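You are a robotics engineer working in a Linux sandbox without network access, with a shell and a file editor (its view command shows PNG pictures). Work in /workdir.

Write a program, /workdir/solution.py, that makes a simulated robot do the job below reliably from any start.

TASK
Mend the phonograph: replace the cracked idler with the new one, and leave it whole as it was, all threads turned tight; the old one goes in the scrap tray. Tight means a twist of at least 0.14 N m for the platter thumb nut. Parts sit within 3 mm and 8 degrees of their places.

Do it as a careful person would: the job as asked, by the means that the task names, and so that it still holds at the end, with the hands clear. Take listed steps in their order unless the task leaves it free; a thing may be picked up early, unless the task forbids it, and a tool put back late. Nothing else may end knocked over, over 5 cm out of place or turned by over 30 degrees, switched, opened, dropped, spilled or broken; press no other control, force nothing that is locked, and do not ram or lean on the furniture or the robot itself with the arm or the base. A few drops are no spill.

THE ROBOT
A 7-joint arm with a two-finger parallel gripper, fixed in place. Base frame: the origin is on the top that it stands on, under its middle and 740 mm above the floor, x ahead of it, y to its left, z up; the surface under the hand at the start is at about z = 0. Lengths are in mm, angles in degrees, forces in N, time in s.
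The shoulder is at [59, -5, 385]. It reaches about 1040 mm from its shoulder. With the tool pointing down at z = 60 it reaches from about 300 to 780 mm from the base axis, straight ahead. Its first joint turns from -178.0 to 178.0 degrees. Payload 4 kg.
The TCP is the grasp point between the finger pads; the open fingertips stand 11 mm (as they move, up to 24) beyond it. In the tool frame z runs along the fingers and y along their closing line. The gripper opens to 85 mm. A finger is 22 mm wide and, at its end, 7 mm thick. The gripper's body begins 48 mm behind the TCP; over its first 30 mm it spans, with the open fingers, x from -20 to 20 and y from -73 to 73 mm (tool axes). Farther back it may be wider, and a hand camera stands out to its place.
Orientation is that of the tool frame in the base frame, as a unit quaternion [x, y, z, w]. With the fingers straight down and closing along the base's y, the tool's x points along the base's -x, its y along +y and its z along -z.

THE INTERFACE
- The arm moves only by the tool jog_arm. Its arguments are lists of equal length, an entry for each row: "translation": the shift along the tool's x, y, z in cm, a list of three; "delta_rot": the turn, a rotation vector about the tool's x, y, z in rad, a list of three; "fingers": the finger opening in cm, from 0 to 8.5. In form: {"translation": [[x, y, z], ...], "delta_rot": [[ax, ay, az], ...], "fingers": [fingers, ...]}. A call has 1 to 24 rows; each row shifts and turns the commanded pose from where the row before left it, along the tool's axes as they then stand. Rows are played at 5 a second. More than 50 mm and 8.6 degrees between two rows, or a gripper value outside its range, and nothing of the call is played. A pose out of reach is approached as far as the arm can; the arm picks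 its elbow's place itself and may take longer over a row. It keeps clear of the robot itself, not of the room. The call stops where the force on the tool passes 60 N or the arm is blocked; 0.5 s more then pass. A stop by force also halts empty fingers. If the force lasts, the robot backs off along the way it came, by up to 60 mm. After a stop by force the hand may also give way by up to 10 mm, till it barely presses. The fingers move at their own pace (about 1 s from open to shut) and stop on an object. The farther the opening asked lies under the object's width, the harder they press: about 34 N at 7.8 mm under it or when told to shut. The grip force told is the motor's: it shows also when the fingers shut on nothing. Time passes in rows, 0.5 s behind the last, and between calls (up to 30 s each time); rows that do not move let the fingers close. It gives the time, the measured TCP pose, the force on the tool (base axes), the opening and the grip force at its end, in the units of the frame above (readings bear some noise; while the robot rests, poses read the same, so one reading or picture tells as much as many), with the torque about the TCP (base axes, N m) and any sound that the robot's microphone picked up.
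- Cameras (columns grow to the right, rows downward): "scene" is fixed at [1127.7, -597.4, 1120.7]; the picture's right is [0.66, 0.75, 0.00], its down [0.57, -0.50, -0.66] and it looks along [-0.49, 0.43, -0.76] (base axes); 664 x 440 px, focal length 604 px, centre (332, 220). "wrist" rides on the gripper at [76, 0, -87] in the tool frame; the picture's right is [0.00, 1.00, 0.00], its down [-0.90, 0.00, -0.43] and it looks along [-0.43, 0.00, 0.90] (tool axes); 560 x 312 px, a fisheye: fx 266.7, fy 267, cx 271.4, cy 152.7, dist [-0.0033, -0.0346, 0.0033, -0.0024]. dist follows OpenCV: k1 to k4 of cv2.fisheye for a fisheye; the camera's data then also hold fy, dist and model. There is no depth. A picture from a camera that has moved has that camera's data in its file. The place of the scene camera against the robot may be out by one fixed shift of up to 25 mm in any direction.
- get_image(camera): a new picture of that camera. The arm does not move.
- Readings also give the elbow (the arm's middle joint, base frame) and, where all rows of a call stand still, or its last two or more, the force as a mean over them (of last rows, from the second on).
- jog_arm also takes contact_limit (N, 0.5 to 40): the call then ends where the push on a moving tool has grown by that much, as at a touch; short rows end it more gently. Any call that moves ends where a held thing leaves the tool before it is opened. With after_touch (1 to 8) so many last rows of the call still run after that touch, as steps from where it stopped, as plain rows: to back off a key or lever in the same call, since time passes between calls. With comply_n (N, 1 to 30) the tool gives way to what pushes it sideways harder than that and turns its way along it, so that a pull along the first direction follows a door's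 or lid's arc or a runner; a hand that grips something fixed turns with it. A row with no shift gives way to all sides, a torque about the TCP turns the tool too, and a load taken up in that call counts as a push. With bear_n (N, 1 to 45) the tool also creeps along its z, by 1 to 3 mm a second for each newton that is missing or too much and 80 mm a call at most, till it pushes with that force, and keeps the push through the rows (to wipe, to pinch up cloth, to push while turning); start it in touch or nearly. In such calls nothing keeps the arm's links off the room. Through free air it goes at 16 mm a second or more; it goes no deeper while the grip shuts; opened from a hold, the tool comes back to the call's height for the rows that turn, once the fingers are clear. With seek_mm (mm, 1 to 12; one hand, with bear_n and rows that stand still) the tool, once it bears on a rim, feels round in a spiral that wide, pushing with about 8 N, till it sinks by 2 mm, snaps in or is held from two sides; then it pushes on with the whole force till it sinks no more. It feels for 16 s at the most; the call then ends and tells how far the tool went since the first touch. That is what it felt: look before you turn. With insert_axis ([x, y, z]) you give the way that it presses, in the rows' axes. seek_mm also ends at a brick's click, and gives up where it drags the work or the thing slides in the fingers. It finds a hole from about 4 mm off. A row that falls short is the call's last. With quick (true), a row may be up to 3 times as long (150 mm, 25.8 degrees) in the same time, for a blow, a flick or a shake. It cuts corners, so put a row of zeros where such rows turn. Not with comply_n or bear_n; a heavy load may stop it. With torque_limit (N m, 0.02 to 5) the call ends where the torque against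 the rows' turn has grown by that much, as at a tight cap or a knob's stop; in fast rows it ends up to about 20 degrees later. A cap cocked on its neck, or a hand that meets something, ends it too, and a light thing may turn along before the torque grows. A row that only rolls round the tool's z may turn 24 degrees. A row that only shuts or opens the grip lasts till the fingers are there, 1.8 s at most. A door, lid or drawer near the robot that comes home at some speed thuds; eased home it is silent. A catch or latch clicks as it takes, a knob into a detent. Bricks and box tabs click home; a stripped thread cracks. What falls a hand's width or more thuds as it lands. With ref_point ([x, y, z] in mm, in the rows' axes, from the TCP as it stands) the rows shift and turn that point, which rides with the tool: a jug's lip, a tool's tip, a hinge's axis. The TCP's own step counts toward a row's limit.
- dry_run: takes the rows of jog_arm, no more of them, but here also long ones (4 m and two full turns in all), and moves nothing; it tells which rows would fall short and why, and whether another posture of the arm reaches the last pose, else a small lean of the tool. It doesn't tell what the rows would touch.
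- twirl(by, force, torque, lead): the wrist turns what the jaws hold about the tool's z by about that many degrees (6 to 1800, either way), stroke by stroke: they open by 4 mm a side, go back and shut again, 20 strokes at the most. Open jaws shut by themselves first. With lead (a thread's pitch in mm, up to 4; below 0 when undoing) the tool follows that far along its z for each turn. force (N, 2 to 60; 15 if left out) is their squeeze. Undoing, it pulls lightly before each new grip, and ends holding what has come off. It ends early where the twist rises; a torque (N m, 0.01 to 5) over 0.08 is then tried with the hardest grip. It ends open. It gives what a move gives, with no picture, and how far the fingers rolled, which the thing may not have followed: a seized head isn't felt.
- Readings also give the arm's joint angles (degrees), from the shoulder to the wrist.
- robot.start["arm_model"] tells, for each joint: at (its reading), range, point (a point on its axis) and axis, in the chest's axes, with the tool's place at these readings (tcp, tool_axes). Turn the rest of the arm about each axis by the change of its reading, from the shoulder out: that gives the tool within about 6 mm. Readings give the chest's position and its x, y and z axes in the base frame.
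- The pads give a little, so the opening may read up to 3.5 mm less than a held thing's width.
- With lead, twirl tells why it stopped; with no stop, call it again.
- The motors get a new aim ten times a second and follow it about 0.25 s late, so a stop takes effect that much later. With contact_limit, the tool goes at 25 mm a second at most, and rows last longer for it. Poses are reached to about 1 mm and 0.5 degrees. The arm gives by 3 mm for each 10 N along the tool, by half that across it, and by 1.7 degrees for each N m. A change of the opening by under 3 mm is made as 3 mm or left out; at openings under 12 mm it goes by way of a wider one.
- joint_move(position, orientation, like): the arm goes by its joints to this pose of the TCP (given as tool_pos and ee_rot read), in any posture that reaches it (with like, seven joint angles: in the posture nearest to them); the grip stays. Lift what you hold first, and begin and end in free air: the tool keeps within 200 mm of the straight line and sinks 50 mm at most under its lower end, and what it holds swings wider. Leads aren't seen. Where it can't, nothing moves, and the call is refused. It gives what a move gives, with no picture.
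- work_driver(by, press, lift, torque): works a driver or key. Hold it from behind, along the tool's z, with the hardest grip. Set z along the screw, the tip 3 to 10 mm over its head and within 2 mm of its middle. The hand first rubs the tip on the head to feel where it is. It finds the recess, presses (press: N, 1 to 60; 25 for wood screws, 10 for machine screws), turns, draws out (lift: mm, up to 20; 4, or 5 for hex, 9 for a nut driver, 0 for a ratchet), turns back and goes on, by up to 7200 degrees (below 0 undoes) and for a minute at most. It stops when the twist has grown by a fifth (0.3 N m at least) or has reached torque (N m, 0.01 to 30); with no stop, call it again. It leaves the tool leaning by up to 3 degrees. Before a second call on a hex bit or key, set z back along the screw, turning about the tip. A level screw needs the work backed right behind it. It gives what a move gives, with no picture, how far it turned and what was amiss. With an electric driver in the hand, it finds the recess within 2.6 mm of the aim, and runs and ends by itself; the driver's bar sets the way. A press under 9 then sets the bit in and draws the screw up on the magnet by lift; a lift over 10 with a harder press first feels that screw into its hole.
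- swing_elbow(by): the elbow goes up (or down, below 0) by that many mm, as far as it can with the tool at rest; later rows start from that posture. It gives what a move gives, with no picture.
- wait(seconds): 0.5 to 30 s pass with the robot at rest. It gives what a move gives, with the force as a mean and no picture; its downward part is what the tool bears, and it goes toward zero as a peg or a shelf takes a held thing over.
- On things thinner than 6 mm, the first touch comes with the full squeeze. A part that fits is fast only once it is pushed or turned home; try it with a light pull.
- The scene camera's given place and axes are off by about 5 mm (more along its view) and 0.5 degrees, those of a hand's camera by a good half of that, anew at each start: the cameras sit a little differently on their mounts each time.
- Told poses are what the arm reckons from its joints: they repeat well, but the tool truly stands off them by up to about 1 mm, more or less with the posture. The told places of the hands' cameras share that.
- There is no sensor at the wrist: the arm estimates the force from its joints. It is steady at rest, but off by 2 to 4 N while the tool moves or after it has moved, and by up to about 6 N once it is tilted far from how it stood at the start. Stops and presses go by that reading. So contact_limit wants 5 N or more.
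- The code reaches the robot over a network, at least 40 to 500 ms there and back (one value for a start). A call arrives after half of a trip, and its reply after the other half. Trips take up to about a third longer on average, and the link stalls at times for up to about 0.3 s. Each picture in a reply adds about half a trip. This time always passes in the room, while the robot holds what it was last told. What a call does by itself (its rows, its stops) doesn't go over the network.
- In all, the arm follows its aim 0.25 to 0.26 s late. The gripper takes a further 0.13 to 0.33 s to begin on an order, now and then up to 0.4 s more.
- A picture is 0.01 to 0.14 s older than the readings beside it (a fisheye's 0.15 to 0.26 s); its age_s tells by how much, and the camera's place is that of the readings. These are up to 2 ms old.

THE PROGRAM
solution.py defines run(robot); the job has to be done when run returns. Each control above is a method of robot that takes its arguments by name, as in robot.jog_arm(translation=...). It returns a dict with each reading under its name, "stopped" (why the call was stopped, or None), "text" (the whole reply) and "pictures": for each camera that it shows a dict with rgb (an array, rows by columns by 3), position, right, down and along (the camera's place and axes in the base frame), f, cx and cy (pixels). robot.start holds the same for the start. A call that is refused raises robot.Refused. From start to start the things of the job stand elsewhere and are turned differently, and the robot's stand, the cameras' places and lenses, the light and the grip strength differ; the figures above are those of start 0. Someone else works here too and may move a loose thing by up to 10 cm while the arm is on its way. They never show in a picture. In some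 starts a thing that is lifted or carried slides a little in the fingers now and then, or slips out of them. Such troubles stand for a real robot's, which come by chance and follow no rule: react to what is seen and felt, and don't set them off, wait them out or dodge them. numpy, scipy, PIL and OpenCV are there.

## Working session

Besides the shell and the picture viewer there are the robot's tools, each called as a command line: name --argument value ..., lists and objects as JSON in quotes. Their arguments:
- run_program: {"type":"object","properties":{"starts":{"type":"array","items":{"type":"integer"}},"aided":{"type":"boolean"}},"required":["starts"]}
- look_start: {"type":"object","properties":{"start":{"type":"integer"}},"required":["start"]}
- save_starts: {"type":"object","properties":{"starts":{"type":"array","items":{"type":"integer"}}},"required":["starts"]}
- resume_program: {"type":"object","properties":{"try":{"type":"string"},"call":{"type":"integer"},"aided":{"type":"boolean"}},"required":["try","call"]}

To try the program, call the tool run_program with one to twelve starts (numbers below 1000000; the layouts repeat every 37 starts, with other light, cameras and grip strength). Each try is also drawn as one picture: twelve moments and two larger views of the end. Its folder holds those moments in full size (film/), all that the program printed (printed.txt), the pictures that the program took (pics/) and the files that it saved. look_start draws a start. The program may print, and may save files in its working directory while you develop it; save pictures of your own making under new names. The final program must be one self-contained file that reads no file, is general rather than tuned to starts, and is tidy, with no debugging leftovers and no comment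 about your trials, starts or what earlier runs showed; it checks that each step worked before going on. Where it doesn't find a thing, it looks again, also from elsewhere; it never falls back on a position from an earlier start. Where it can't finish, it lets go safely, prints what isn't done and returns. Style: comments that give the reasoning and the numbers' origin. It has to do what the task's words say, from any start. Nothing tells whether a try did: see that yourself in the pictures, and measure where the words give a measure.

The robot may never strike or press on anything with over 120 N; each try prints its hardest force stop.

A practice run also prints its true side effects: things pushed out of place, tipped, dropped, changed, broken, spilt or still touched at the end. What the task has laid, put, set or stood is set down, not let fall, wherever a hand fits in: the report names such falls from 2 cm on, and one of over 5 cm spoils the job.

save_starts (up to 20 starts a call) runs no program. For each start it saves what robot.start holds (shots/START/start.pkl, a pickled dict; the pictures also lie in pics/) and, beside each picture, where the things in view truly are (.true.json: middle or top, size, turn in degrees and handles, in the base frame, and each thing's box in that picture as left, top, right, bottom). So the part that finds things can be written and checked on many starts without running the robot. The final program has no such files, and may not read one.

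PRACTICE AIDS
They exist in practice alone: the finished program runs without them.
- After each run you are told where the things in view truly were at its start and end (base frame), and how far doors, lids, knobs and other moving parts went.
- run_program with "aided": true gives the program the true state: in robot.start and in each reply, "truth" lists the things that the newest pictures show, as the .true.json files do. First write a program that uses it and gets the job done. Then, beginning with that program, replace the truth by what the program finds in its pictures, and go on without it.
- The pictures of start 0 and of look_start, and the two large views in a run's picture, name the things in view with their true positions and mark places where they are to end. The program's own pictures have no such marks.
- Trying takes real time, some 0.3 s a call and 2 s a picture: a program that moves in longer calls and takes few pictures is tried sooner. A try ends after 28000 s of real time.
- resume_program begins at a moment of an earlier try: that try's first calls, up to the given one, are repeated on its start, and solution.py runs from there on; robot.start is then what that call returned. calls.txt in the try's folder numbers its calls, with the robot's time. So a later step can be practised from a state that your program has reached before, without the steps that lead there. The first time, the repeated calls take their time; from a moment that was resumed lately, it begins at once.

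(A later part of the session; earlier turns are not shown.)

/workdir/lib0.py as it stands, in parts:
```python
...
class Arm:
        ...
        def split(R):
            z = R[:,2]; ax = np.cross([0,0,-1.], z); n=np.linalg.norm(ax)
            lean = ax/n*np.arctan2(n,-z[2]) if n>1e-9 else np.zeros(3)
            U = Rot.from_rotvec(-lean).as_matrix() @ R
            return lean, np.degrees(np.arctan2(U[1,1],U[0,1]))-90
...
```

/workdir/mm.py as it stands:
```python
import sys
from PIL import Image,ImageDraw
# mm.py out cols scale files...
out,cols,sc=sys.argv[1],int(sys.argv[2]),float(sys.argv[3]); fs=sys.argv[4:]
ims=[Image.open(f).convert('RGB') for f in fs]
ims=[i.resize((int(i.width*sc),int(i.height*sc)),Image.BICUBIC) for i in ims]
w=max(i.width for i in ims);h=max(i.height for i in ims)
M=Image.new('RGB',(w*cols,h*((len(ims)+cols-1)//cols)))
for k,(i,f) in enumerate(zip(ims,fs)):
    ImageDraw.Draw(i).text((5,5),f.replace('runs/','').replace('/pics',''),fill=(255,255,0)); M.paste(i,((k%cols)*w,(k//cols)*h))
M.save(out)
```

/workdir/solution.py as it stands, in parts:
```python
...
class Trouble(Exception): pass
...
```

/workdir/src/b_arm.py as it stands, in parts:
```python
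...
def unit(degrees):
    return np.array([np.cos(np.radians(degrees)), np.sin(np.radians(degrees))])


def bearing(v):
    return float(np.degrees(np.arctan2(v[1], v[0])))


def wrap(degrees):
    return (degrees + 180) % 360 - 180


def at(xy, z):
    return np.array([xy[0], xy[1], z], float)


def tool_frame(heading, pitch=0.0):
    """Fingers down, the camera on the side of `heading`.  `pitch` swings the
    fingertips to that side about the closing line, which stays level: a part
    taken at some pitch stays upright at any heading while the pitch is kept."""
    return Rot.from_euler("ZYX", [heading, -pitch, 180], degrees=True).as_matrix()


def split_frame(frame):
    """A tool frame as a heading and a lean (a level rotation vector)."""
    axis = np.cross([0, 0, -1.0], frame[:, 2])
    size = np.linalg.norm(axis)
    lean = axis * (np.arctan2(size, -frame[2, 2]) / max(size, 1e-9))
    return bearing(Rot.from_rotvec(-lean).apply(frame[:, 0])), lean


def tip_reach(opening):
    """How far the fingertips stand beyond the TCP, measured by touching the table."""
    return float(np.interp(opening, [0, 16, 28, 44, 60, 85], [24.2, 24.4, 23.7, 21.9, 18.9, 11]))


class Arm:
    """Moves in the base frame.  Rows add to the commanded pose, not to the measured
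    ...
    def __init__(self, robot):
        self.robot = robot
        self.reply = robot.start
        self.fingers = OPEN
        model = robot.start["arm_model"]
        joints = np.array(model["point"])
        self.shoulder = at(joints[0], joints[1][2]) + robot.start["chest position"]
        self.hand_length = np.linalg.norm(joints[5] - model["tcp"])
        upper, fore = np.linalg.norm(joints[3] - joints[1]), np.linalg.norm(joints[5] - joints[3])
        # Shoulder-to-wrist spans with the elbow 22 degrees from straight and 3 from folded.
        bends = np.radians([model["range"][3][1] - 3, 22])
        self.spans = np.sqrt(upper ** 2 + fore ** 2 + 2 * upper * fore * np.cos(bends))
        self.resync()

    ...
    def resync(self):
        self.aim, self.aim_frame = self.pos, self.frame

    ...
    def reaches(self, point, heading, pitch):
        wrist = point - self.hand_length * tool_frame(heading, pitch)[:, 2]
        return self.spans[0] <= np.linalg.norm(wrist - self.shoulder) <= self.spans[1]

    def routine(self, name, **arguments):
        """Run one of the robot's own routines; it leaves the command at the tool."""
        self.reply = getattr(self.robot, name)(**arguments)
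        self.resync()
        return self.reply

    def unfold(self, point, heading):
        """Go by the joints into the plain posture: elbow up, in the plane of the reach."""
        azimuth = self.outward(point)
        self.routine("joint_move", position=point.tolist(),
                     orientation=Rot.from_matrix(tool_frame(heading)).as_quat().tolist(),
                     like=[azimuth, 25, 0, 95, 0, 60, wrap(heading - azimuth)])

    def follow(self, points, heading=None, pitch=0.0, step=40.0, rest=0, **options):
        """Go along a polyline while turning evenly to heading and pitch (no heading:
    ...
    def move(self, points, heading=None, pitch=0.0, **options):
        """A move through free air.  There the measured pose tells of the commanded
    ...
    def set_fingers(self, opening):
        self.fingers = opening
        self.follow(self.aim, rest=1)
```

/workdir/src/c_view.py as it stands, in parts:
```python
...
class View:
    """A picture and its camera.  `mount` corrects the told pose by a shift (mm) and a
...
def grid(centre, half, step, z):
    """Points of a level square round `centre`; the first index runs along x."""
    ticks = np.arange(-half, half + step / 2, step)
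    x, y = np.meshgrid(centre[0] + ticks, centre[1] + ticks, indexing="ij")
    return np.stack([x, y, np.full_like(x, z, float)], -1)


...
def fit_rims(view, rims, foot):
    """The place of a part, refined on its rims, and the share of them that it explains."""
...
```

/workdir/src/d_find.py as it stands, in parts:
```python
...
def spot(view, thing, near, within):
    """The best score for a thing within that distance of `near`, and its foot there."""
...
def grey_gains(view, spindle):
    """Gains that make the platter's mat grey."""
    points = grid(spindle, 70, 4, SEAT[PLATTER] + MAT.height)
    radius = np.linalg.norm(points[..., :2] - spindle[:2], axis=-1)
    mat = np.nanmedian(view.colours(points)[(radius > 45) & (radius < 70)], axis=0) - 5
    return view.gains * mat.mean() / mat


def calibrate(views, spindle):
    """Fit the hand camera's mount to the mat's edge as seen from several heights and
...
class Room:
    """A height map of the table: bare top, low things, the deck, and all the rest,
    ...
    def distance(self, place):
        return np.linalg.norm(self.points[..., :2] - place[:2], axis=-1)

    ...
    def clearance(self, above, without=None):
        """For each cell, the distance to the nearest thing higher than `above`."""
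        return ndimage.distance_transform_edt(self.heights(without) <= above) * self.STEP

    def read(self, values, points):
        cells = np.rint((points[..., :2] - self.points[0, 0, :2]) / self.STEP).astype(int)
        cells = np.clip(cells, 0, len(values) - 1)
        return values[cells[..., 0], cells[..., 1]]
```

View /workdir/v/b.png

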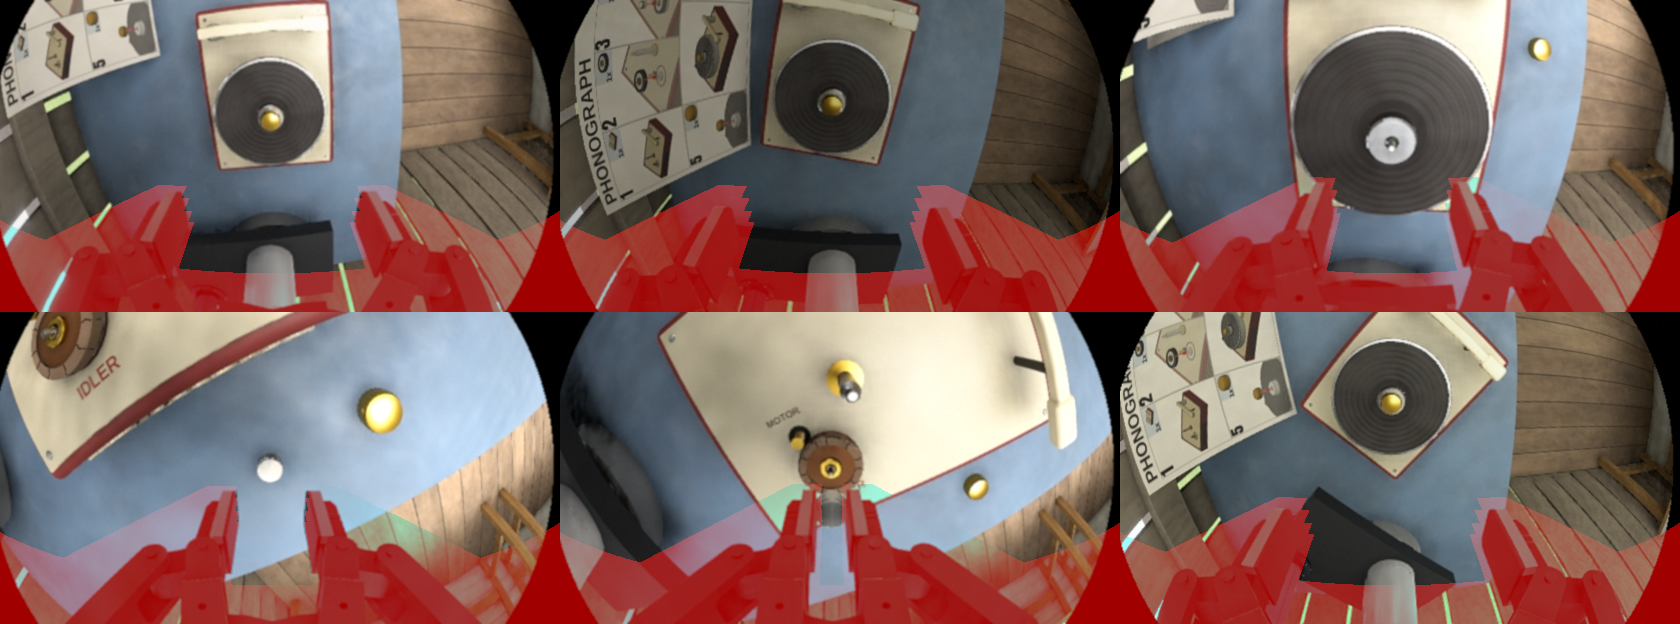

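```bash
cd /workdir && sed -i 's/and 3 from folded/and 2 from folded/; s/model\["range"\]\[3\]\[1\] - 3, 22/model["range"][3][1] - 2, 22/' src/b_arm.py && cat > src/e_job.py <<'EOF'


# -------------------------------------------------------------------- the job

HOVER = 55.0    # from this far back the camera sees a part clear of the fingers
PITCHES = (0, 4, -4, 8, -8, 12, -12, 16, -16, 20, 25, 30, 35, 40, 45)
# The hand as balls (x, y, z in the tool frame; radius): links, camera, wrist.
HAND = ((0, 55, -35, 20), (0, -55, -35, 20), (75, 0, -85, 55), (0, 0, -150, 55))


@dataclass
class Hold:
    part: Thing
    pitch: float
    offset: np.ndarray      # the part's foot in the tool frame

    @classmethod
    def plan(cls, part, pitch):
        """A leaning finger's lower corner keeps the height of a straight one's end, and
        the tool's axis crosses the part's 4 mm over its top: the pads then cover most."""
        tilt = np.radians(abs(pitch))
        crossing = part.height + 4
        from_tips = (crossing - part.tips - 11 * np.sin(tilt)) / np.cos(tilt)
        return cls(part, pitch, np.array([0, 0, tip_reach(part.width) - from_tips])
                   - crossing * tool_frame(0, pitch)[2])

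    def tcp(self, foot, heading):
        return foot - tool_frame(heading, self.pitch) @ self.offset


class Job:
    def __init__(self, robot):
        self.robot = robot
        self.arm = Arm(robot)
        self.mount, self.gains = np.zeros(6), np.ones(3)
        self.places = {}        # where each thing's foot was last seen or set
        self.room = None
        self.stations = []      # where the hand has looked over the table from
        self.hold = None
        self.spindle = self.stud = None
        self.stud_stance = None

    # ---- looking

    def look(self):
        arm = self.arm
        picture = self.robot.get_image(camera="wrist")["pictures"]["wrist"]
        return View(picture, self.mount, self.gains, (arm.pos, arm.frame, arm.width))

    def look_round(self, point, rolls=(-144, -72, 0, 72, 144)):
        """Pictures at several rolls of the hand: each shows a band along the closing line."""
        arm, views = self.arm, []
        if arm.reply["joint angles"][6] * rolls[0] < 0:
            rolls = rolls[::-1]
        for roll in rolls:
            arm.move(point, arm.outward(point) + roll, rest=2)
            views.append(self.look())
        return views

    def station(self, place, z=380.0):
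        """A point over a place, or as near as the arm gets at that height, which clears
        the 265 mm leaflet."""
        arm = self.arm
        reach = np.clip(np.linalg.norm((place - arm.shoulder)[:2]), 340, 600)
        return at(arm.shoulder[:2] + reach * unit(arm.outward(place)), z)

    def best(self, views, thing, near=None, within=1000):
        """Where a thing scores best in these views, or None."""
        near = at(self.arm.shoulder, 0) if near is None else near
        score, foot = max((spot(v, thing, near, within) for v in views), key=lambda hit: hit[0])
        log("best", thing.name, score, foot)  # DEV
        return foot if score > 0.62 else None

    def survey(self):
        arm = self.arm
        deck = self.best([View(self.robot.start["pictures"]["scene"])], DECK)
        arm.move(at(arm.pos, max(arm.pos[2], 380)))
        if deck is None:
            deck = self.best(self.look_round(arm.aim), DECK)
        if deck is None:
            raise Trouble("the phonograph is not to be seen")
        over = self.station(deck)
        arm.move(over, split_frame(arm.frame)[0] + wrap(arm.outward(over) - arm.outward(arm.pos)))
        arm.unfold(over, arm.outward(over) - 90)
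        views = self.look_round(over)
        deck = self.best(views, DECK, deck, 200)
        if deck is None:
            raise Trouble("the phonograph is not to be seen from above")
        self.gains = np.median([g for g in (grey_gains(v, deck) for v in views) if np.isfinite(g).all()], 0)
        self.mount, deck, _ = calibrate(views, deck)
        close = (self.look_round(at(deck, 230), (-120, 0, 120))
                 + self.look_round(at(deck, 170), (-90, 0, 90)))
        self.mount, self.spindle, share = calibrate(views + close, deck)
        log("calibrated", self.mount[:3], np.degrees(self.mount[3:]), self.spindle, share, self.gains)  # DEV
        if share < 0.7:
            raise Trouble("the platter's outline does not fit")
        for view in views:
            view.gains = self.gains
        self.places[DECK] = at(self.spindle, 0)
        self.places[PLATTER] = at(self.spindle, SEAT[PLATTER])
        self.places[NUT] = at(self.spindle, SEAT[NUT])

        # The table runs on beyond what this station shows: look again from farther along it.
        room = Room(views, self.places)
        reach = room.distance(arm.shoulder)
        far = self.station(room.points[(room.fixed == 0) & (reach > 650) & (reach < 900)].mean(0))
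        arm.move(at(arm.aim, 300))
        views += self.look_round(far)
        self.stations = [over, far]
        for thing in (TRAY, NEW_IDLER):
            foot = self.best(views, thing)
            if foot is not None:
                self.places[thing] = foot
        self.room = Room(views, self.places)
        dump_room(self)  # DEV

    def search(self, thing):
        """Look for a thing on the table: round its last place, then from all stations."""
        last = self.places.pop(thing, None)
        tries = [(s, None, 1000) for s in self.stations]
        if last is not None:
            tries.insert(0, (self.station(last, 300), at(last, 0), 200))
        for point, near, within in tries:
            self.travel(point, self.arm.outward(point))
            foot = self.best(self.look_round(point, (-60, 0, 60)), thing, near, within)
            if foot is not None:
                self.places[thing] = foot
                return
        raise Trouble(f"the {thing.name} is not to be seen")

    def locate(self, part, stance=None, pitch=None):
        """Hover over a part and measure its place; returns the heading and hold for it."""
        for _ in range(5):
            if part not in self.places:
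                self.search(part)
            last = self.places[part]
            heading, lean = stance or self.stance(part, last, pitch)
            hold = Hold.plan(part, lean)
            self.open(part.width + 16)
            self.travel(hold.tcp(last, heading) - HOVER * tool_frame(heading, lean)[:, 2], heading, lean)
            view = self.look()
            foot = self.best([view], part, last, 70)
            if foot is None:
                self.search(part)
                continue
            foot, share = fit_rims(view, part.rims, foot)
            log("locate", part.name, foot, share, "last", last, "tcp", self.arm.pos, heading, lean, self.arm.reply["joint angles"])  # DEV
            self.places[part] = foot
            if share > 0.55 and np.linalg.norm(foot - last) < 8:
                return heading, hold
        raise Trouble(f"the {part.name} cannot be made out")

    # ---- planning

    def stance(self, part, foot, pitch=None, headings=None):
        """The heading and pitch that reach a part with the most room for the hand."""
        arm, room = self.arm, self.room
        outward = arm.outward(foot)
        span = part.width / 2 + 12
        balls = np.array([(0, span, 15, 10), (0, -span, 15, 10), *HAND], float)
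        levels = (0, room.LOW, DECK.height)
        clearances = [room.clearance(level, part) for level in levels]
        options = []
        for heading in outward + np.arange(-135, 136, 15) if headings is None else headings:
            for lean in PITCHES if pitch is None else [pitch]:
                tcp = Hold.plan(part, lean).tcp(foot, heading)
                if all(arm.reaches(tcp + [0, 0, up], heading, lean) for up in (0, 80)):
                    cost = abs(wrap(heading - outward)) + 15 * abs(lean)
                    for centre, radius in zip(tcp + balls[:, :3] @ tool_frame(heading, lean).T, balls[:, 3]):
                        # A ball minds only what is higher than its underside.
                        level = max(0, np.searchsorted(levels, centre[2] - radius) - 1)
                        cost += 8 * max(0, radius + 20 - room.read(clearances[level], centre))
                    options.append((cost, heading, lean))
                    break
        if not options:
            raise Trouble(f"the {part.name} is out of reach")
        return min(options)[1:]

    def parking(self, part, near, pitches):
        """Bare table near a place, with room for the hand, in reach at these pitches."""
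        arm, room = self.arm, self.room
        free = room.clearance(0, part)
        cost = (room.distance(near) + 5 * np.maximum(part.radius + 65 - free, 0)
                + 2 * np.maximum(150 - room.clearance(DECK.height), 0))
        reach = room.distance(arm.shoulder)
        usable = (free > part.radius + 15) & (reach > 275) & (reach < 780)
        for foot in room.points[usable][np.argsort(cost[usable])]:
            poses = [(Hold.plan(part, p).tcp(foot, heading), heading, p)
                     for p in pitches for heading in [arm.outward(foot) + 180 * (p < 0)]]
            if all(arm.reaches(tcp + [0, 0, up], *rest) for tcp, *rest in poses for up in (0, 130)):
                return foot
        raise Trouble(f"there is no room for the {part.name}")

    def route(self, start, goal):
        """A way with one bend, off tall things and within the arm's ring of reach."""
        room, shoulder = self.room, self.arm.shoulder[:2]
        bends = grid((start + goal) / 2, 240, 20, 0).reshape(-1, 1, 3)[..., :2]
        shares = np.linspace(0, 1, 40)[:, None]
        ways = np.concatenate([start + shares * (bends - start), bends + shares * (goal - bends)], 1)
        reach = np.linalg.norm(ways - shoulder, axis=-1)
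        ends = reach[0, [0, -1]]
        tight = (np.maximum(140 - room.read(room.clearance(DECK.height), ways), 0) / 40) ** 2
        beyond = np.maximum(min(275, *ends) - reach, 0) + np.maximum(reach - max(680, *ends), 0)
        steps = np.linalg.norm(np.diff(ways, axis=1), axis=-1)
        cost = (steps * (1 + tight + beyond)[:, 1:]).sum(1) + 0.01 * np.ptp(steps, axis=1)
        return ways[cost.argmin()]

    # ---- moving

    def open(self, opening):
        if self.arm.fingers != opening:
            self.arm.set_fingers(opening)

    def travel(self, goal, heading, pitch=0.0):
        """Go to a pose over the table, no higher than what lies on the way demands."""
        arm, room, hold = self.arm, self.room, self.hold
        path = [goal]
        if np.linalg.norm((goal - arm.aim)[:2]) > 25:
            way = self.route(arm.aim[:2], goal[:2])
            heights = room.heights(hold and hold.part)
            heights[heights == room.TALL] = 0
            # The fingers or their load pass 20 mm over things, with 30 mm to spare
            # sideways; the links and the camera are wider, but ride higher.
            radius, drop = (hold.part.radius, hold.offset[2]) if hold else (30, 24)
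            need = np.max([room.read(ndimage.maximum_filter(heights, int(2 * r / room.STEP) + 1), way) + up
                           for r, up in ((radius + 30, drop + 20), (85, 30), (140, -20))], axis=0)
            need = np.minimum(np.maximum.accumulate(need), np.maximum.accumulate(need[::-1])[::-1])
            path = [*np.c_[way, np.maximum(need, np.linspace(arm.aim[2], goal[2], len(way)))], goal]
        arm.move(path, heading, pitch, step=20 if hold else 30, rest=2)

    def rise(self, by, **options):
        self.arm.move(self.arm.aim + [0, 0, by], **options)

    def held_foot(self):
        return self.arm.pos + self.arm.frame @ self.hold.offset

    def lower(self, z, limit=6):
        """Let the held part down till it touches or its foot is at z; returns its height."""
        arm = self.arm
        arm.follow(arm.aim + [0, 0, z - self.held_foot()[2]], step=2.5, contact_limit=limit)
        log("lower", self.hold.part.name, self.held_foot(), arm.force, arm.width, arm.reply["stopped"])  # DEV
        return self.held_foot()[2]

    def close_on(self, heading, hold):
        """From the hover, take hold of the part just measured."""
        arm, part = self.arm, hold.part
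        foot, hover = self.places[part], arm.aim
        if arm.follow(hold.tcp(foot, heading), step=5, contact_limit=8):
            arm.set_fingers(0)
            log("grip", part.name, arm.pos, arm.width, arm.force, arm.reply["grip_force"])  # DEV
            if abs(arm.width - part.width) < 2.5:
                # Closing centres the part between the pads, or the hand on the part.
                arm.resync()
                hold.offset = arm.frame.T @ (foot - arm.pos) * [1, 0, 1]
                self.hold = hold
                return
            self.open(part.width + 16)
        log("missed", arm.pos, arm.reply["stopped"])  # DEV
        arm.move(hover)
        raise Trouble(f"the fingers missed the {part.name}")

    def check_hold(self):
        part = self.hold.part
        if abs(self.arm.width - part.width) > 3:
            raise Trouble(f"the {part.name} slipped out of the fingers")

    def carry(self, foot, heading):
        self.travel(self.hold.tcp(foot, heading), heading, self.hold.pitch)
        self.check_hold()
        self.look(); log("carried", self.held_foot(), self.arm.width)  # DEV

    def let_go(self, spare=16):
        part = self.hold.part
        self.places[part] = self.held_foot()
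        self.hold = None
        self.open(part.width + spare)
        self.rise(HOVER)

    def park(self, near, *pitches):
        """Set the held part on the table."""
        part, pitch = self.hold.part, self.hold.pitch
        foot = self.parking(part, near, (pitch, *pitches))
        heading, _ = self.stance(part, foot, pitch)
        self.carry(foot + [0, 0, 20], heading)
        if self.lower(-5) > 9:
            raise Trouble("something lies where the part was to go")
        self.let_go()
        self.places[part][2] = 0
        self.locate(part, (heading, pitch))
        calib_views(self, part, heading, pitch)  # DEV

    def pick(self, part, pitch=None):
        """Pick a part off the table; with `pitch`, so that it is upright at that pitch."""
        if part not in self.places:
            self.search(part)
        if pitch is not None:
            try:
                self.stance(part, self.places[part], pitch)
            except Trouble:
                # Too far out for that pitch: take it as the arm can, and set it nearer.
                self.pick(part)
                self.park(self.places[part], pitch)
        self.close_on(*self.locate(part, pitch=pitch))
        self.rise(25, step=10)
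        self.check_hold()

    def fit(self, seat, heading, entry, rest=0.0, play=1.5):
        """Slide the held part over its pin till its foot is `rest` over the seat."""
        arm = self.arm
        self.carry(seat + [0, 0, entry + 8], heading)
        arm.move(self.hold.tcp(seat + [0, 0, entry + 5], heading), rest=1)
        mark("fit " + self.hold.part.name, self)  # DEV
        gap = self.lower(seat[2] + rest - 3, 8) - seat[2] - rest
        for radius in (0.6, 1.2, 2.0, 3.0):
            if gap < play:
                break
            circle = [at(seat[:2] + radius * unit(a), self.held_foot()[2] - 2) for a in range(0, 405, 45)]
            arm.follow([self.hold.tcp(p, heading) for p in circle], step=0.5)
            gap = self.lower(seat[2] + rest - 3, 8) - seat[2] - rest
        if gap > play:
            raise Trouble(f"the {self.hold.part.name} does not go home")

    # ---- the steps

    def over_spindle(self, part):
        """Hover to take the nut or the platter, with the spindle measured on the mat."""
        stance = self.stance(PLATTER, at(self.spindle, SEAT[PLATTER]), 0)
        self.places[PLATTER] = at(self.spindle, SEAT[PLATTER])
        heading, _ = self.locate(PLATTER, stance)
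        self.spindle = self.places[PLATTER][:2]
        return heading

    def remove_nut(self):
        arm = self.arm
        heading = self.over_spindle(NUT)
        self.places[NUT] = at(self.spindle, SEAT[NUT])
        self.open(NUT.width + 16)
        self.close_on(heading, Hold.plan(NUT, 0))
        for _ in range(8):
            stopped = arm.routine("twirl", by=-1800, force=30, lead=-1.0)["stopped"] or ""
            log("twirl", arm.pos, arm.width, stopped)  # DEV
            if "come off" in stopped:
                break
        else:
            raise Trouble("the thumb nut does not come off")
        self.rise(20, step=5)
        self.check_hold()
        self.places[PLATTER] = self.parking(PLATTER, self.spindle, [0])
        self.park(self.spindle)

    def remove_platter(self):
        heading = self.over_spindle(PLATTER)
        self.close_on(heading, Hold.plan(PLATTER, 0))
        self.rise(75, step=5)
        self.check_hold()
        self.park(self.spindle)

    def find_stud(self):
        point = at(self.spindle, 200)
        self.travel(point, self.arm.outward(point))
        foot = self.best(self.look_round(point, (-45, 45)), OLD_IDLER, at(self.spindle, SEAT[OLD_IDLER]), 85)
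        if foot is None:
            raise Trouble("the cracked idler is not to be seen")
        self.places[OLD_IDLER] = foot
        inward = bearing(self.spindle - foot[:2]) + 10
        self.stud_stance = self.stance(OLD_IDLER, foot, headings=(inward, inward + 180))

    def remove_cap(self):
        self.find_stud()
        heading, pitch = self.stud_stance
        self.locate(OLD_IDLER, self.stud_stance)
        self.places[CAP] = at(self.places[OLD_IDLER], SEAT[CAP])
        self.open(CAP.width + 16)
        self.close_on(heading, Hold.plan(CAP, pitch))
        self.rise(25, step=2.5)
        log("pulled", self.arm.reply["text"])  # DEV
        self.check_hold()
        self.park(self.places[OLD_IDLER])

    def scrap_old_idler(self):
        arm = self.arm
        stance = self.locate(OLD_IDLER, self.stud_stance)
        self.stud = self.places[OLD_IDLER][:2]
        calib_views(self, OLD_IDLER, *self.stud_stance)  # DEV
        self.close_on(*stance)
        self.rise(35, step=5)
        self.check_hold()
        if TRAY not in self.places:
            self.search(TRAY)
        tray = self.places.pop(TRAY)
        heading, pitch = self.stance(OLD_IDLER, at(tray, 4))
        self.places[TRAY] = tray
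        if pitch != self.hold.pitch:
            self.park(tray, pitch)
            self.pick(OLD_IDLER, pitch)
        self.carry(at(tray, 130), heading)
        foot = self.best([self.look()], TRAY, tray, 100)
        self.carry(at(tray, 30), heading)
        self.lower(0)
        self.let_go(9)
        self.rise(40, rest=2)
        self.best([self.look()], TRAY, tray, 100)

    def fit_new_idler(self):
        heading, pitch = self.stud_stance
        self.pick(NEW_IDLER, pitch)
        self.fit(at(self.stud, SEAT[NEW_IDLER]), heading, 19.5)
        self.let_go()
        self.arm.move(self.arm.aim, rest=2)
        foot, share = fit_rims(self.look(), NEW_IDLER.rims, at(self.stud, SEAT[NEW_IDLER]))
        log("idler on", foot, share, self.stud)  # DEV
        self.places[NEW_IDLER] = foot
        calib_views(self, NEW_IDLER, heading, pitch)  # DEV
        self.stud = foot[:2]

    def fit_cap(self):
        arm = self.arm
        heading, pitch = self.stud_stance
        self.pick(CAP, pitch)
        self.fit(at(self.stud, SEAT[CAP]), heading, 8, rest=2, play=2)
        for _ in range(12):
            arm.follow(arm.aim - [0, 0, 1], rest=1)
            log("press", self.held_foot(), arm.force, "snap" in arm.reply["text"])  # DEV
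            if "snap" in arm.reply["text"] or arm.force[2] > 35:
                break
        arm.move(at(arm.aim, arm.pos[2]))
        self.let_go()
        self.arm.move(self.arm.aim, rest=2); self.look()  # DEV

    def fit_platter(self):
        self.pick(PLATTER, 0)
        seat = at(self.spindle, SEAT[PLATTER])
        self.fit(seat, self.stance(PLATTER, seat, 0)[0], 56, play=2.5)
        self.let_go()

    def fit_nut(self):
        arm = self.arm
        heading = self.over_spindle(NUT)
        self.pick(NUT, 0)
        self.fit(at(self.spindle, SEAT[NUT]), heading, 11, rest=7.5, play=1.8)
        self.hold = None
        for _ in range(8):
            stopped = arm.routine("twirl", by=1800, force=20, lead=1.0, torque=0.22)["stopped"] or ""
            log("twirl", arm.pos, arm.width, stopped)  # DEV
            if "torque asked" in stopped:
                break
        self.open(NUT.width + 16)
        self.rise(HOVER, rest=2)
        self.look()  # DEV


def run(robot):
    job = Job(robot)
    for step in (job.survey, job.remove_nut, job.remove_platter, job.remove_cap, job.scrap_old_idler,
                 job.fit_new_idler, job.fit_cap, job.fit_platter, job.fit_nut):
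        mark(step.__name__, job)  # DEV
        try:
            step()
        except Trouble as trouble:
            print("Not done:", step.__name__, trouble)
            return
    print("done")
EOF
cat > src/z_dev.py <<'EOF'


import pickle, time, traceback, warnings
warnings.simplefilter("ignore")
CALLS = [0]
class Spy:
    def __init__(self, robot): self.r = robot; self.start = robot.start; self.Refused = robot.Refused
    def __getattr__(self, name):
        def call(**kw):
            CALLS[0] += 1
            reply = getattr(self.r, name)(**kw)
            t = reply.get("text", "")
            if "heard" in t: log("HEARD", name, t[t.index("heard"):][:60].replace("\n", " "))
            if reply.get("stopped") and "contact_limit" not in kw and name != "twirl": log("STOPPED", name, reply["stopped"])
            if name == "get_image" and "truth" in reply:
                log("   truth", [(x["name"].split()[-2:], x.get("centre", x.get("top")), x.get("tilt")) for x in reply["truth"] if "deck" not in x["name"] and "leaflet" not in x["name"]])
            return reply
        return call
def log(*a):
    f = lambda x: str(np.round(np.asarray(x, float), 2).tolist()) if isinstance(x, (np.ndarray, float, np.floating)) else str(x)
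    with open("log.txt", "a") as o: o.write(f"{CALLS[0]:3d} " + " ".join(map(f, a)) + "\n")
def mark(name, job):
    log("==", name, "t=", job.arm.reply["time_s"])
    d = {k: v for k, v in job.__dict__.items() if k not in ("robot", "arm", "room", "places", "hold")}
    d["places"] = {t.name: p for t, p in job.places.items()}
    d["hold"] = job.hold and (job.hold.part.name, job.hold.pitch, job.hold.offset)
    d["fixed"] = job.room and job.room.fixed.astype(np.int16)
    d["arm"] = {k: v for k, v in job.arm.__dict__.items() if k not in ("robot", "reply")}
    d["arm"]["reply"] = {k: v for k, v in job.arm.reply.items() if k != "pictures"}
    import zlib
    open(f"state_{CALLS[0]}.bin", "wb").write(zlib.compress(pickle.dumps(d)))
def restore(robot, blob, calls):
    import zlib, base64
    d = pickle.loads(zlib.decompress(base64.b64decode(blob))); CALLS[0] = calls
    T = {t.name: t for t in globals().values() if isinstance(t, Thing)}
    job = Job.__new__(Job); job.__dict__.update(d); job.robot = robot
    job.arm = Arm.__new__(Arm); job.arm.__dict__.update(d["arm"]); job.arm.robot = robot
    job.places = {T[n]: p for n, p in d["places"].items()}
    job.hold = d["hold"] and Hold(T[d["hold"][0]], *d["hold"][1:])
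    job.room = Room.__new__(Room); job.room.places = job.places; job.room.fixed = d["fixed"].astype(float)
    job.room.points = grid((400, 0), 900, Room.STEP, 0)
    return job
def dump_room(job):
    H = job.room.heights(); cv2.imwrite("room.png", cv2.applyColorMap((np.sqrt(H / 300) * 255).astype(np.uint8), cv2.COLORMAP_JET)[::-1, ::-1])
CALIB = False
def calib_views(job, part, heading, pitch):
    if not CALIB or pitch or job.room.read(job.room.clearance(DECK.height), job.places[part]) < 110: return
    arm = job.arm; p = arm.aim.copy(); out = []
    for h in (arm.outward(p) - 90, arm.outward(p) + 90, heading):
        arm.move(p, h, rest=2); foot, share = fit_rims(job.look(), part.rims, job.places[part]); out.append(foot)
    log("CALIB", part.name, "bias toward camera", float((out[1] - out[0])[:2] @ unit(arm.outward(p) + 90) / 2), "side", float((out[1] - out[0])[:2] @ unit(arm.outward(p)) / 2), job.places[part][2], share)
_run = run
def run(robot):
    try: _run(Spy(robot))
    except Exception: log(traceback.format_exc()); print("EXC", traceback.format_exc()[-300:])
EOF
cat > build.py <<'EOF'
import sys,re,base64
# build.py final | dev [extra python text] | resume run call file
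src=''.join(open(f'src/{n}.py').read() for n in ('a_head','b_arm','c_view','d_find','e_job'))
mode=sys.argv[1]
if mode=='final':
    src=''.join(l for l in src.splitlines(True) if not l.rstrip().endswith('# DEV'))
else:
    src+=open('src/z_dev.py').read()
    if mode=='dev': src+='\n'+'\n'.join(sys.argv[2:])+'\n'
    else:
        blob=base64.b64encode(open(f'runs/{sys.argv[2]}/state_{sys.argv[3]}.bin','rb').read()).decode()
        src+='\n'+open(sys.argv[4]).read()+f'\ndef _run(robot): experiment(restore(robot,"{blob}",{sys.argv[3]}))\n'
open('solution.py','w').write(src); compile(src,'solution.py','exec')
EOF
python build.py dev "CALIB=True"
```

```text
(no output)
```

run_program --starts '[0,10]' --aided true

```text
start 0: the program ran to its end; ended at 463 s after 120 calls; force stops 0; side effects: none; picture: runs/016_start0/film.png
truly, at the start (base frame, mm): phonograph deck middle [387.0, -48.0, 61.0], turned -4.0 degrees; new idler middle [731.0, -88.0, 6.0], turned 80.0 degrees; phonograph platter middle [357.0, -46.0, 87.0], turned -4.0 degrees; platter thumb nut middle [357.0, -46.0, 120.0], turned -4.0 degrees; scrap tray top [742.0, 46.0, 4.0], turned 76.0 degrees
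truly, at the end (base frame, mm): phonograph deck middle [387.0, -48.0, 61.0], turned -4.0 degrees; new idler middle [731.0, -88.0, 6.0], turned 80.0 degrees; phonograph platter middle [331.0, 221.0, 24.0], turned 45.0 degrees; idler cap middle [320.0, -91.0, 81.0], turned -4.0 degrees; platter thumb nut middle [600.0, -64.0, 9.0], turned 5.0 degrees; cracked idler middle [321.0, -91.0, 69.0], turned -4.0 degrees; scrap tray top [742.0, 46.0, 4.0], turned 76.0 degrees; phonograph leaflet middle [688.0, 234.0, 133.0], turned 0.0 degrees
Not done: remove_platter the platter cannot be made out

start 10: the program ran to its end; ended at 598 s after 50 calls; force stops 0; side effects: none; picture: runs/016_start10/film.png
truly, at the start (base frame, mm): phonograph deck middle [712.0, -11.0, 61.0], turned 138.0 degrees; new idler middle [341.0, 183.0, 6.0], turned -93.0 degrees; phonograph platter middle [734.0, -31.0, 87.0], turned 138.0 degrees; platter thumb nut middle [734.0, -31.0, 120.0], turned 138.0 degrees; scrap tray top [403.0, 21.0, 4.0], turned 2.0 degrees; phonograph leaflet middle [477.0, -316.0, 133.0], turned -176.0 degrees; scrap tray middle [403.0, 21.0, 11.0], turned 2.0 degrees
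truly, at the end (base frame, mm): phonograph deck middle [712.0, -11.0, 61.0], turned 138.0 degrees; new idler middle [341.0, 183.0, 6.0], turned -93.0 degrees; phonograph platter middle [734.0, -31.0, 87.0], turned 138.0 degrees; platter thumb nut middle [734.0, -31.0, 126.0], turned -43.0 degrees; scrap tray top [403.0, 21.0, 4.0], turned 2.0 degrees; scrap tray middle [403.0, 21.0, 11.0], turned 2.0 degrees; phonograph leaflet middle [477.0, -316.0, 133.0], turned -176.0 degrees
Not done: remove_nut the thumb nut does not come off
```

```bash
cd /workdir; ls runs/016_start0; grep -v truth runs/016_start0/log.txt | cut -c1-260; grep -v truth runs/016_start10/log.txt | cut -c1-260; tail -25 runs/016_start10/calls.txt | cut -c1-250
```

```text
calls.txt
film
film.png
log.txt
pics
printed.txt
room.png
solution.py
state_0.bin
state_36.bin
state_62.bin
  0 == survey t= 0.0
  0 best deck 1.11 [364.0, -48.1, 0.0]
 13 best deck 1.16 [360.0, -44.1, 0.0]
 25 calibrated [-0.94, 1.06, -1.01] [-0.21, -0.4, -0.0] [356.39, -45.78] 0.98 [0.94, 1.01, 1.06]
 36 best scrap tray 0.99 [739.0, 42.9, 0.0]
 36 best new idler 0.99 [730.83, -88.27, 0.0]
 36 == remove_nut t= 58.2
 39 best platter 0.77 [352.39, -41.78, 63.0]
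 39 locate platter [356.33, -45.64, 63.0] 0.98 last [356.39, -45.78, 63.0] tcp [356.2, -45.9, 175.4] -8.76 0 [-32.8, 27.4, -31.1, 130.9, 30.0, 28.5, -30.8]
 42 grip thumb nut [356.3, -45.9, 136.9] 28.1 [0.1, 2.4, -1.3] 33.9
 43 twirl [356.4, -45.3, 139.1] 41.7 
 44 twirl [356.7, -45.9, 141.0] 41.7 
 45 twirl [356.9, -46.4, 143.5] 41.7 
 46 twirl [356.8, -46.2, 148.8] 27.7 it has come off its thread and is still held
 50 carried [599.69, -64.05, 20.3] 27.7
 51 lower thumb nut [600.39, -63.95, 0.7] [0.2, 0.3, -1.4] 27.7 stopped in row 11: the force on the tool changed by as much as was asked; the commanded pose now lies on the row's line, as far along as the tool got
 55 best thumb nut 0.98 [599.39, -63.45, 0.0]
 55 locate thumb nut [600.12, -63.91, 0.0] 0.96 last [600.39, -63.95, 0.0] tcp [600.4, -64.3, 81.1] -6.85 0 [-8.0, 54.3, -1.7, 85.5, 2.0, 40.3, -1.6]
 62 CALIB thumb nut bias toward camera 0.37 side -0.17 0.0 0.96
 62 == remove_platter t= 373.1
 65 best platter 0.79 [352.33, -37.64, 63.0]
 65 locate platter [356.94, -40.22, 63.0] 0.33 last [356.33, -45.64, 63.0] tcp [355.6, -45.4, 175.8] -8.74 0 [-9.7, 23.5, -1.1, 131.7, 1.4, 24.8, -1.1]
 67 best platter 0.76 [352.94, -40.22, 63.0]
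 67 locate platter [356.24, -45.62, 63.0] 0.96 last [356.94, -40.22, 63.0] tcp [357.0, -39.9, 175.0] -8.74 0 [-8.4, 23.7, -0.9, 131.7, 1.2, 24.6, -2.4]
 69 grip platter [356.0, -46.0, 120.2] 37.4 [-0.9, 1.7, 0.0] 33.2
 72 carried [329.48, 220.17, 20.8] 37.4
 73 lower platter [330.2, 220.25, 0.3] [-1.3, -0.3, -5.1] 37.4 stopped in row 11: the force on the tool changed by as much as was asked; the commanded pose now lies on the row's line, as far along as the tool got
 77 best platter 0.49 [326.2, 224.25, 0.0]
 84 best platter 0.66 [328.2, 226.25, 0.0]
 86 best platter 0.45 [328.2, 226.25, 0.0]
 93 best platter 0.68 [326.2, 228.25, 0.0]
 95 best platter 0.46 [326.2, 224.25, 0.0]
102 best platter 0.67 [328.2, 226.25, 0.0]
104 best platter 0.45 [328.2, 226.25, 0.0]
111 best platter 0.66 [326.2, 224.25, 0.0]
113 best platter 0.45 [330.2, 224.25, 0.0]
120 best platter 0.65 [328.2, 226.25, 0.0]
  0 == survey t= 0.0
  0 best deck 1.04 [747.9, -12.0, 0.0]
 13 best deck 1.19 [739.9, -32.0, 0.0]
 25 calibrated [2.88, 3.17, -0.23] [-0.07, -0.13, 0.6] [734.66, -31.89] 0.96 [0.87, 1.03, 1.14]
 36 best scrap tray 0.97 [402.9, 27.0, 0.0]
 36 best new idler 0.67 [662.9, -223.83, 0.0]
 36 == remove_nut t= 72.3
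 39 best platter 0.74 [730.66, -35.89, 63.0]
 39 locate platter [734.5, -32.23, 63.0] 0.95 last [734.66, -31.89, 63.0] tcp [733.5, -32.7, 173.7] -2.71 0 [-2.2, 63.0, 2.5, 44.1, -2.6, 73.2, 1.3]
 42 grip thumb nut [733.5, -31.4, 136.9] 27.8 [-0.3, -0.5, 0.5] 30.9
 43 twirl [734.4, -31.1, 138.8] 41.4 
 44 twirl [733.6, -31.3, 141.3] 41.4 
 45 twirl [734.6, -31.7, 143.7] 41.4 
 46 twirl [734.2, -31.6, 143.9] 41.4 it turns too hard, or the strokes slip, at about 0.44 N m
 47 twirl [733.7, -31.6, 143.6] 42.2 it turns too hard, or the strokes slip, at about 0.44 N m
 48 twirl [734.9, -30.7, 144.4] 41.4 it turns too hard, or the strokes slip, at about 0.47 N m
 49 twirl [734.4, -31.1, 145.2] 42.2 it turns too hard, or the strokes slip, at about 0.43 N m
 50 twirl [737.0, -32.3, 147.8] 41.4 
26 53.9 s jog_arm
27 56.6 s jog_arm
28 57.1 s get_image
29 60.6 s jog_arm
30 61.0 s get_image
31 64.6 s jog_arm
32 65.0 s get_image
33 68.5 s jog_arm
34 69.0 s get_image
35 72.3 s jog_arm
36 72.8 s get_image
37 82.3 s jog_arm
38 87.5 s jog_arm
39 87.9 s get_image
40 89.7 s jog_arm
41 92.2 s jog_arm
42 94.2 s jog_arm
43 164.2 s twirl
44 236.8 s twirl
45 309.1 s twirl
46 359.8 s twirl
47 407.7 s twirl
48 480.4 s twirl
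49 528.6 s twirl
50 597.9 s twirl
```

View /workdir/runs/016_start10/film.png

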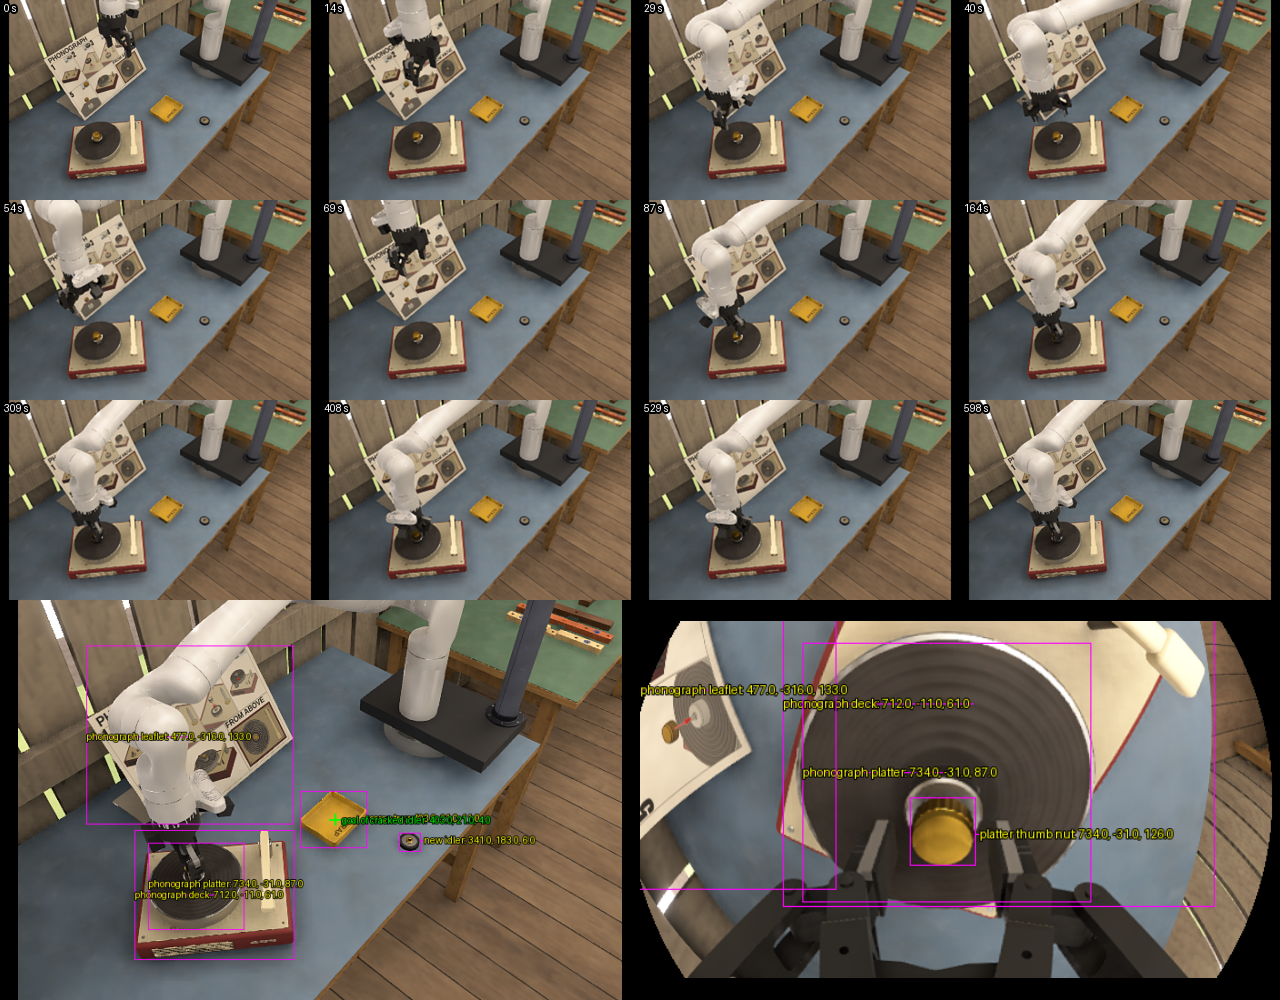

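```bash
cd /workdir && python mm.py v/a.png 4 0.85 runs/016_start10/pics/0{05,07,09,11,13,28,30,32,34,36}_wrist.png runs/016_start0/pics/0{77,65}_wrist.png; ls runs/016_start10/pics | grep png | tr '\n' ' '
```

```text
000_scene.png 000_wrist.png 006_wrist.png 009_wrist.png 011_wrist.png 014_wrist.png 016_wrist.png 019_wrist.png 022_wrist.png 025_wrist.png 027_wrist.png 030_wrist.png 032_wrist.png 036_wrist.png 039_wrist.png 041_wrist.png 044_wrist.png 046_wrist.png 051_wrist.png Traceback (most recent call last):
  File "/workdir/mm.py", line 5, in <module>
    ims=[Image.open(f).convert('RGB') for f in fs]
         ~~~~~~~~~~^^^
    fp = builtins.open(filename, "rb")
FileNotFoundError: [Errno 2] No such file or directory: 'runs/016_start10/pics/005_wrist.png'
```

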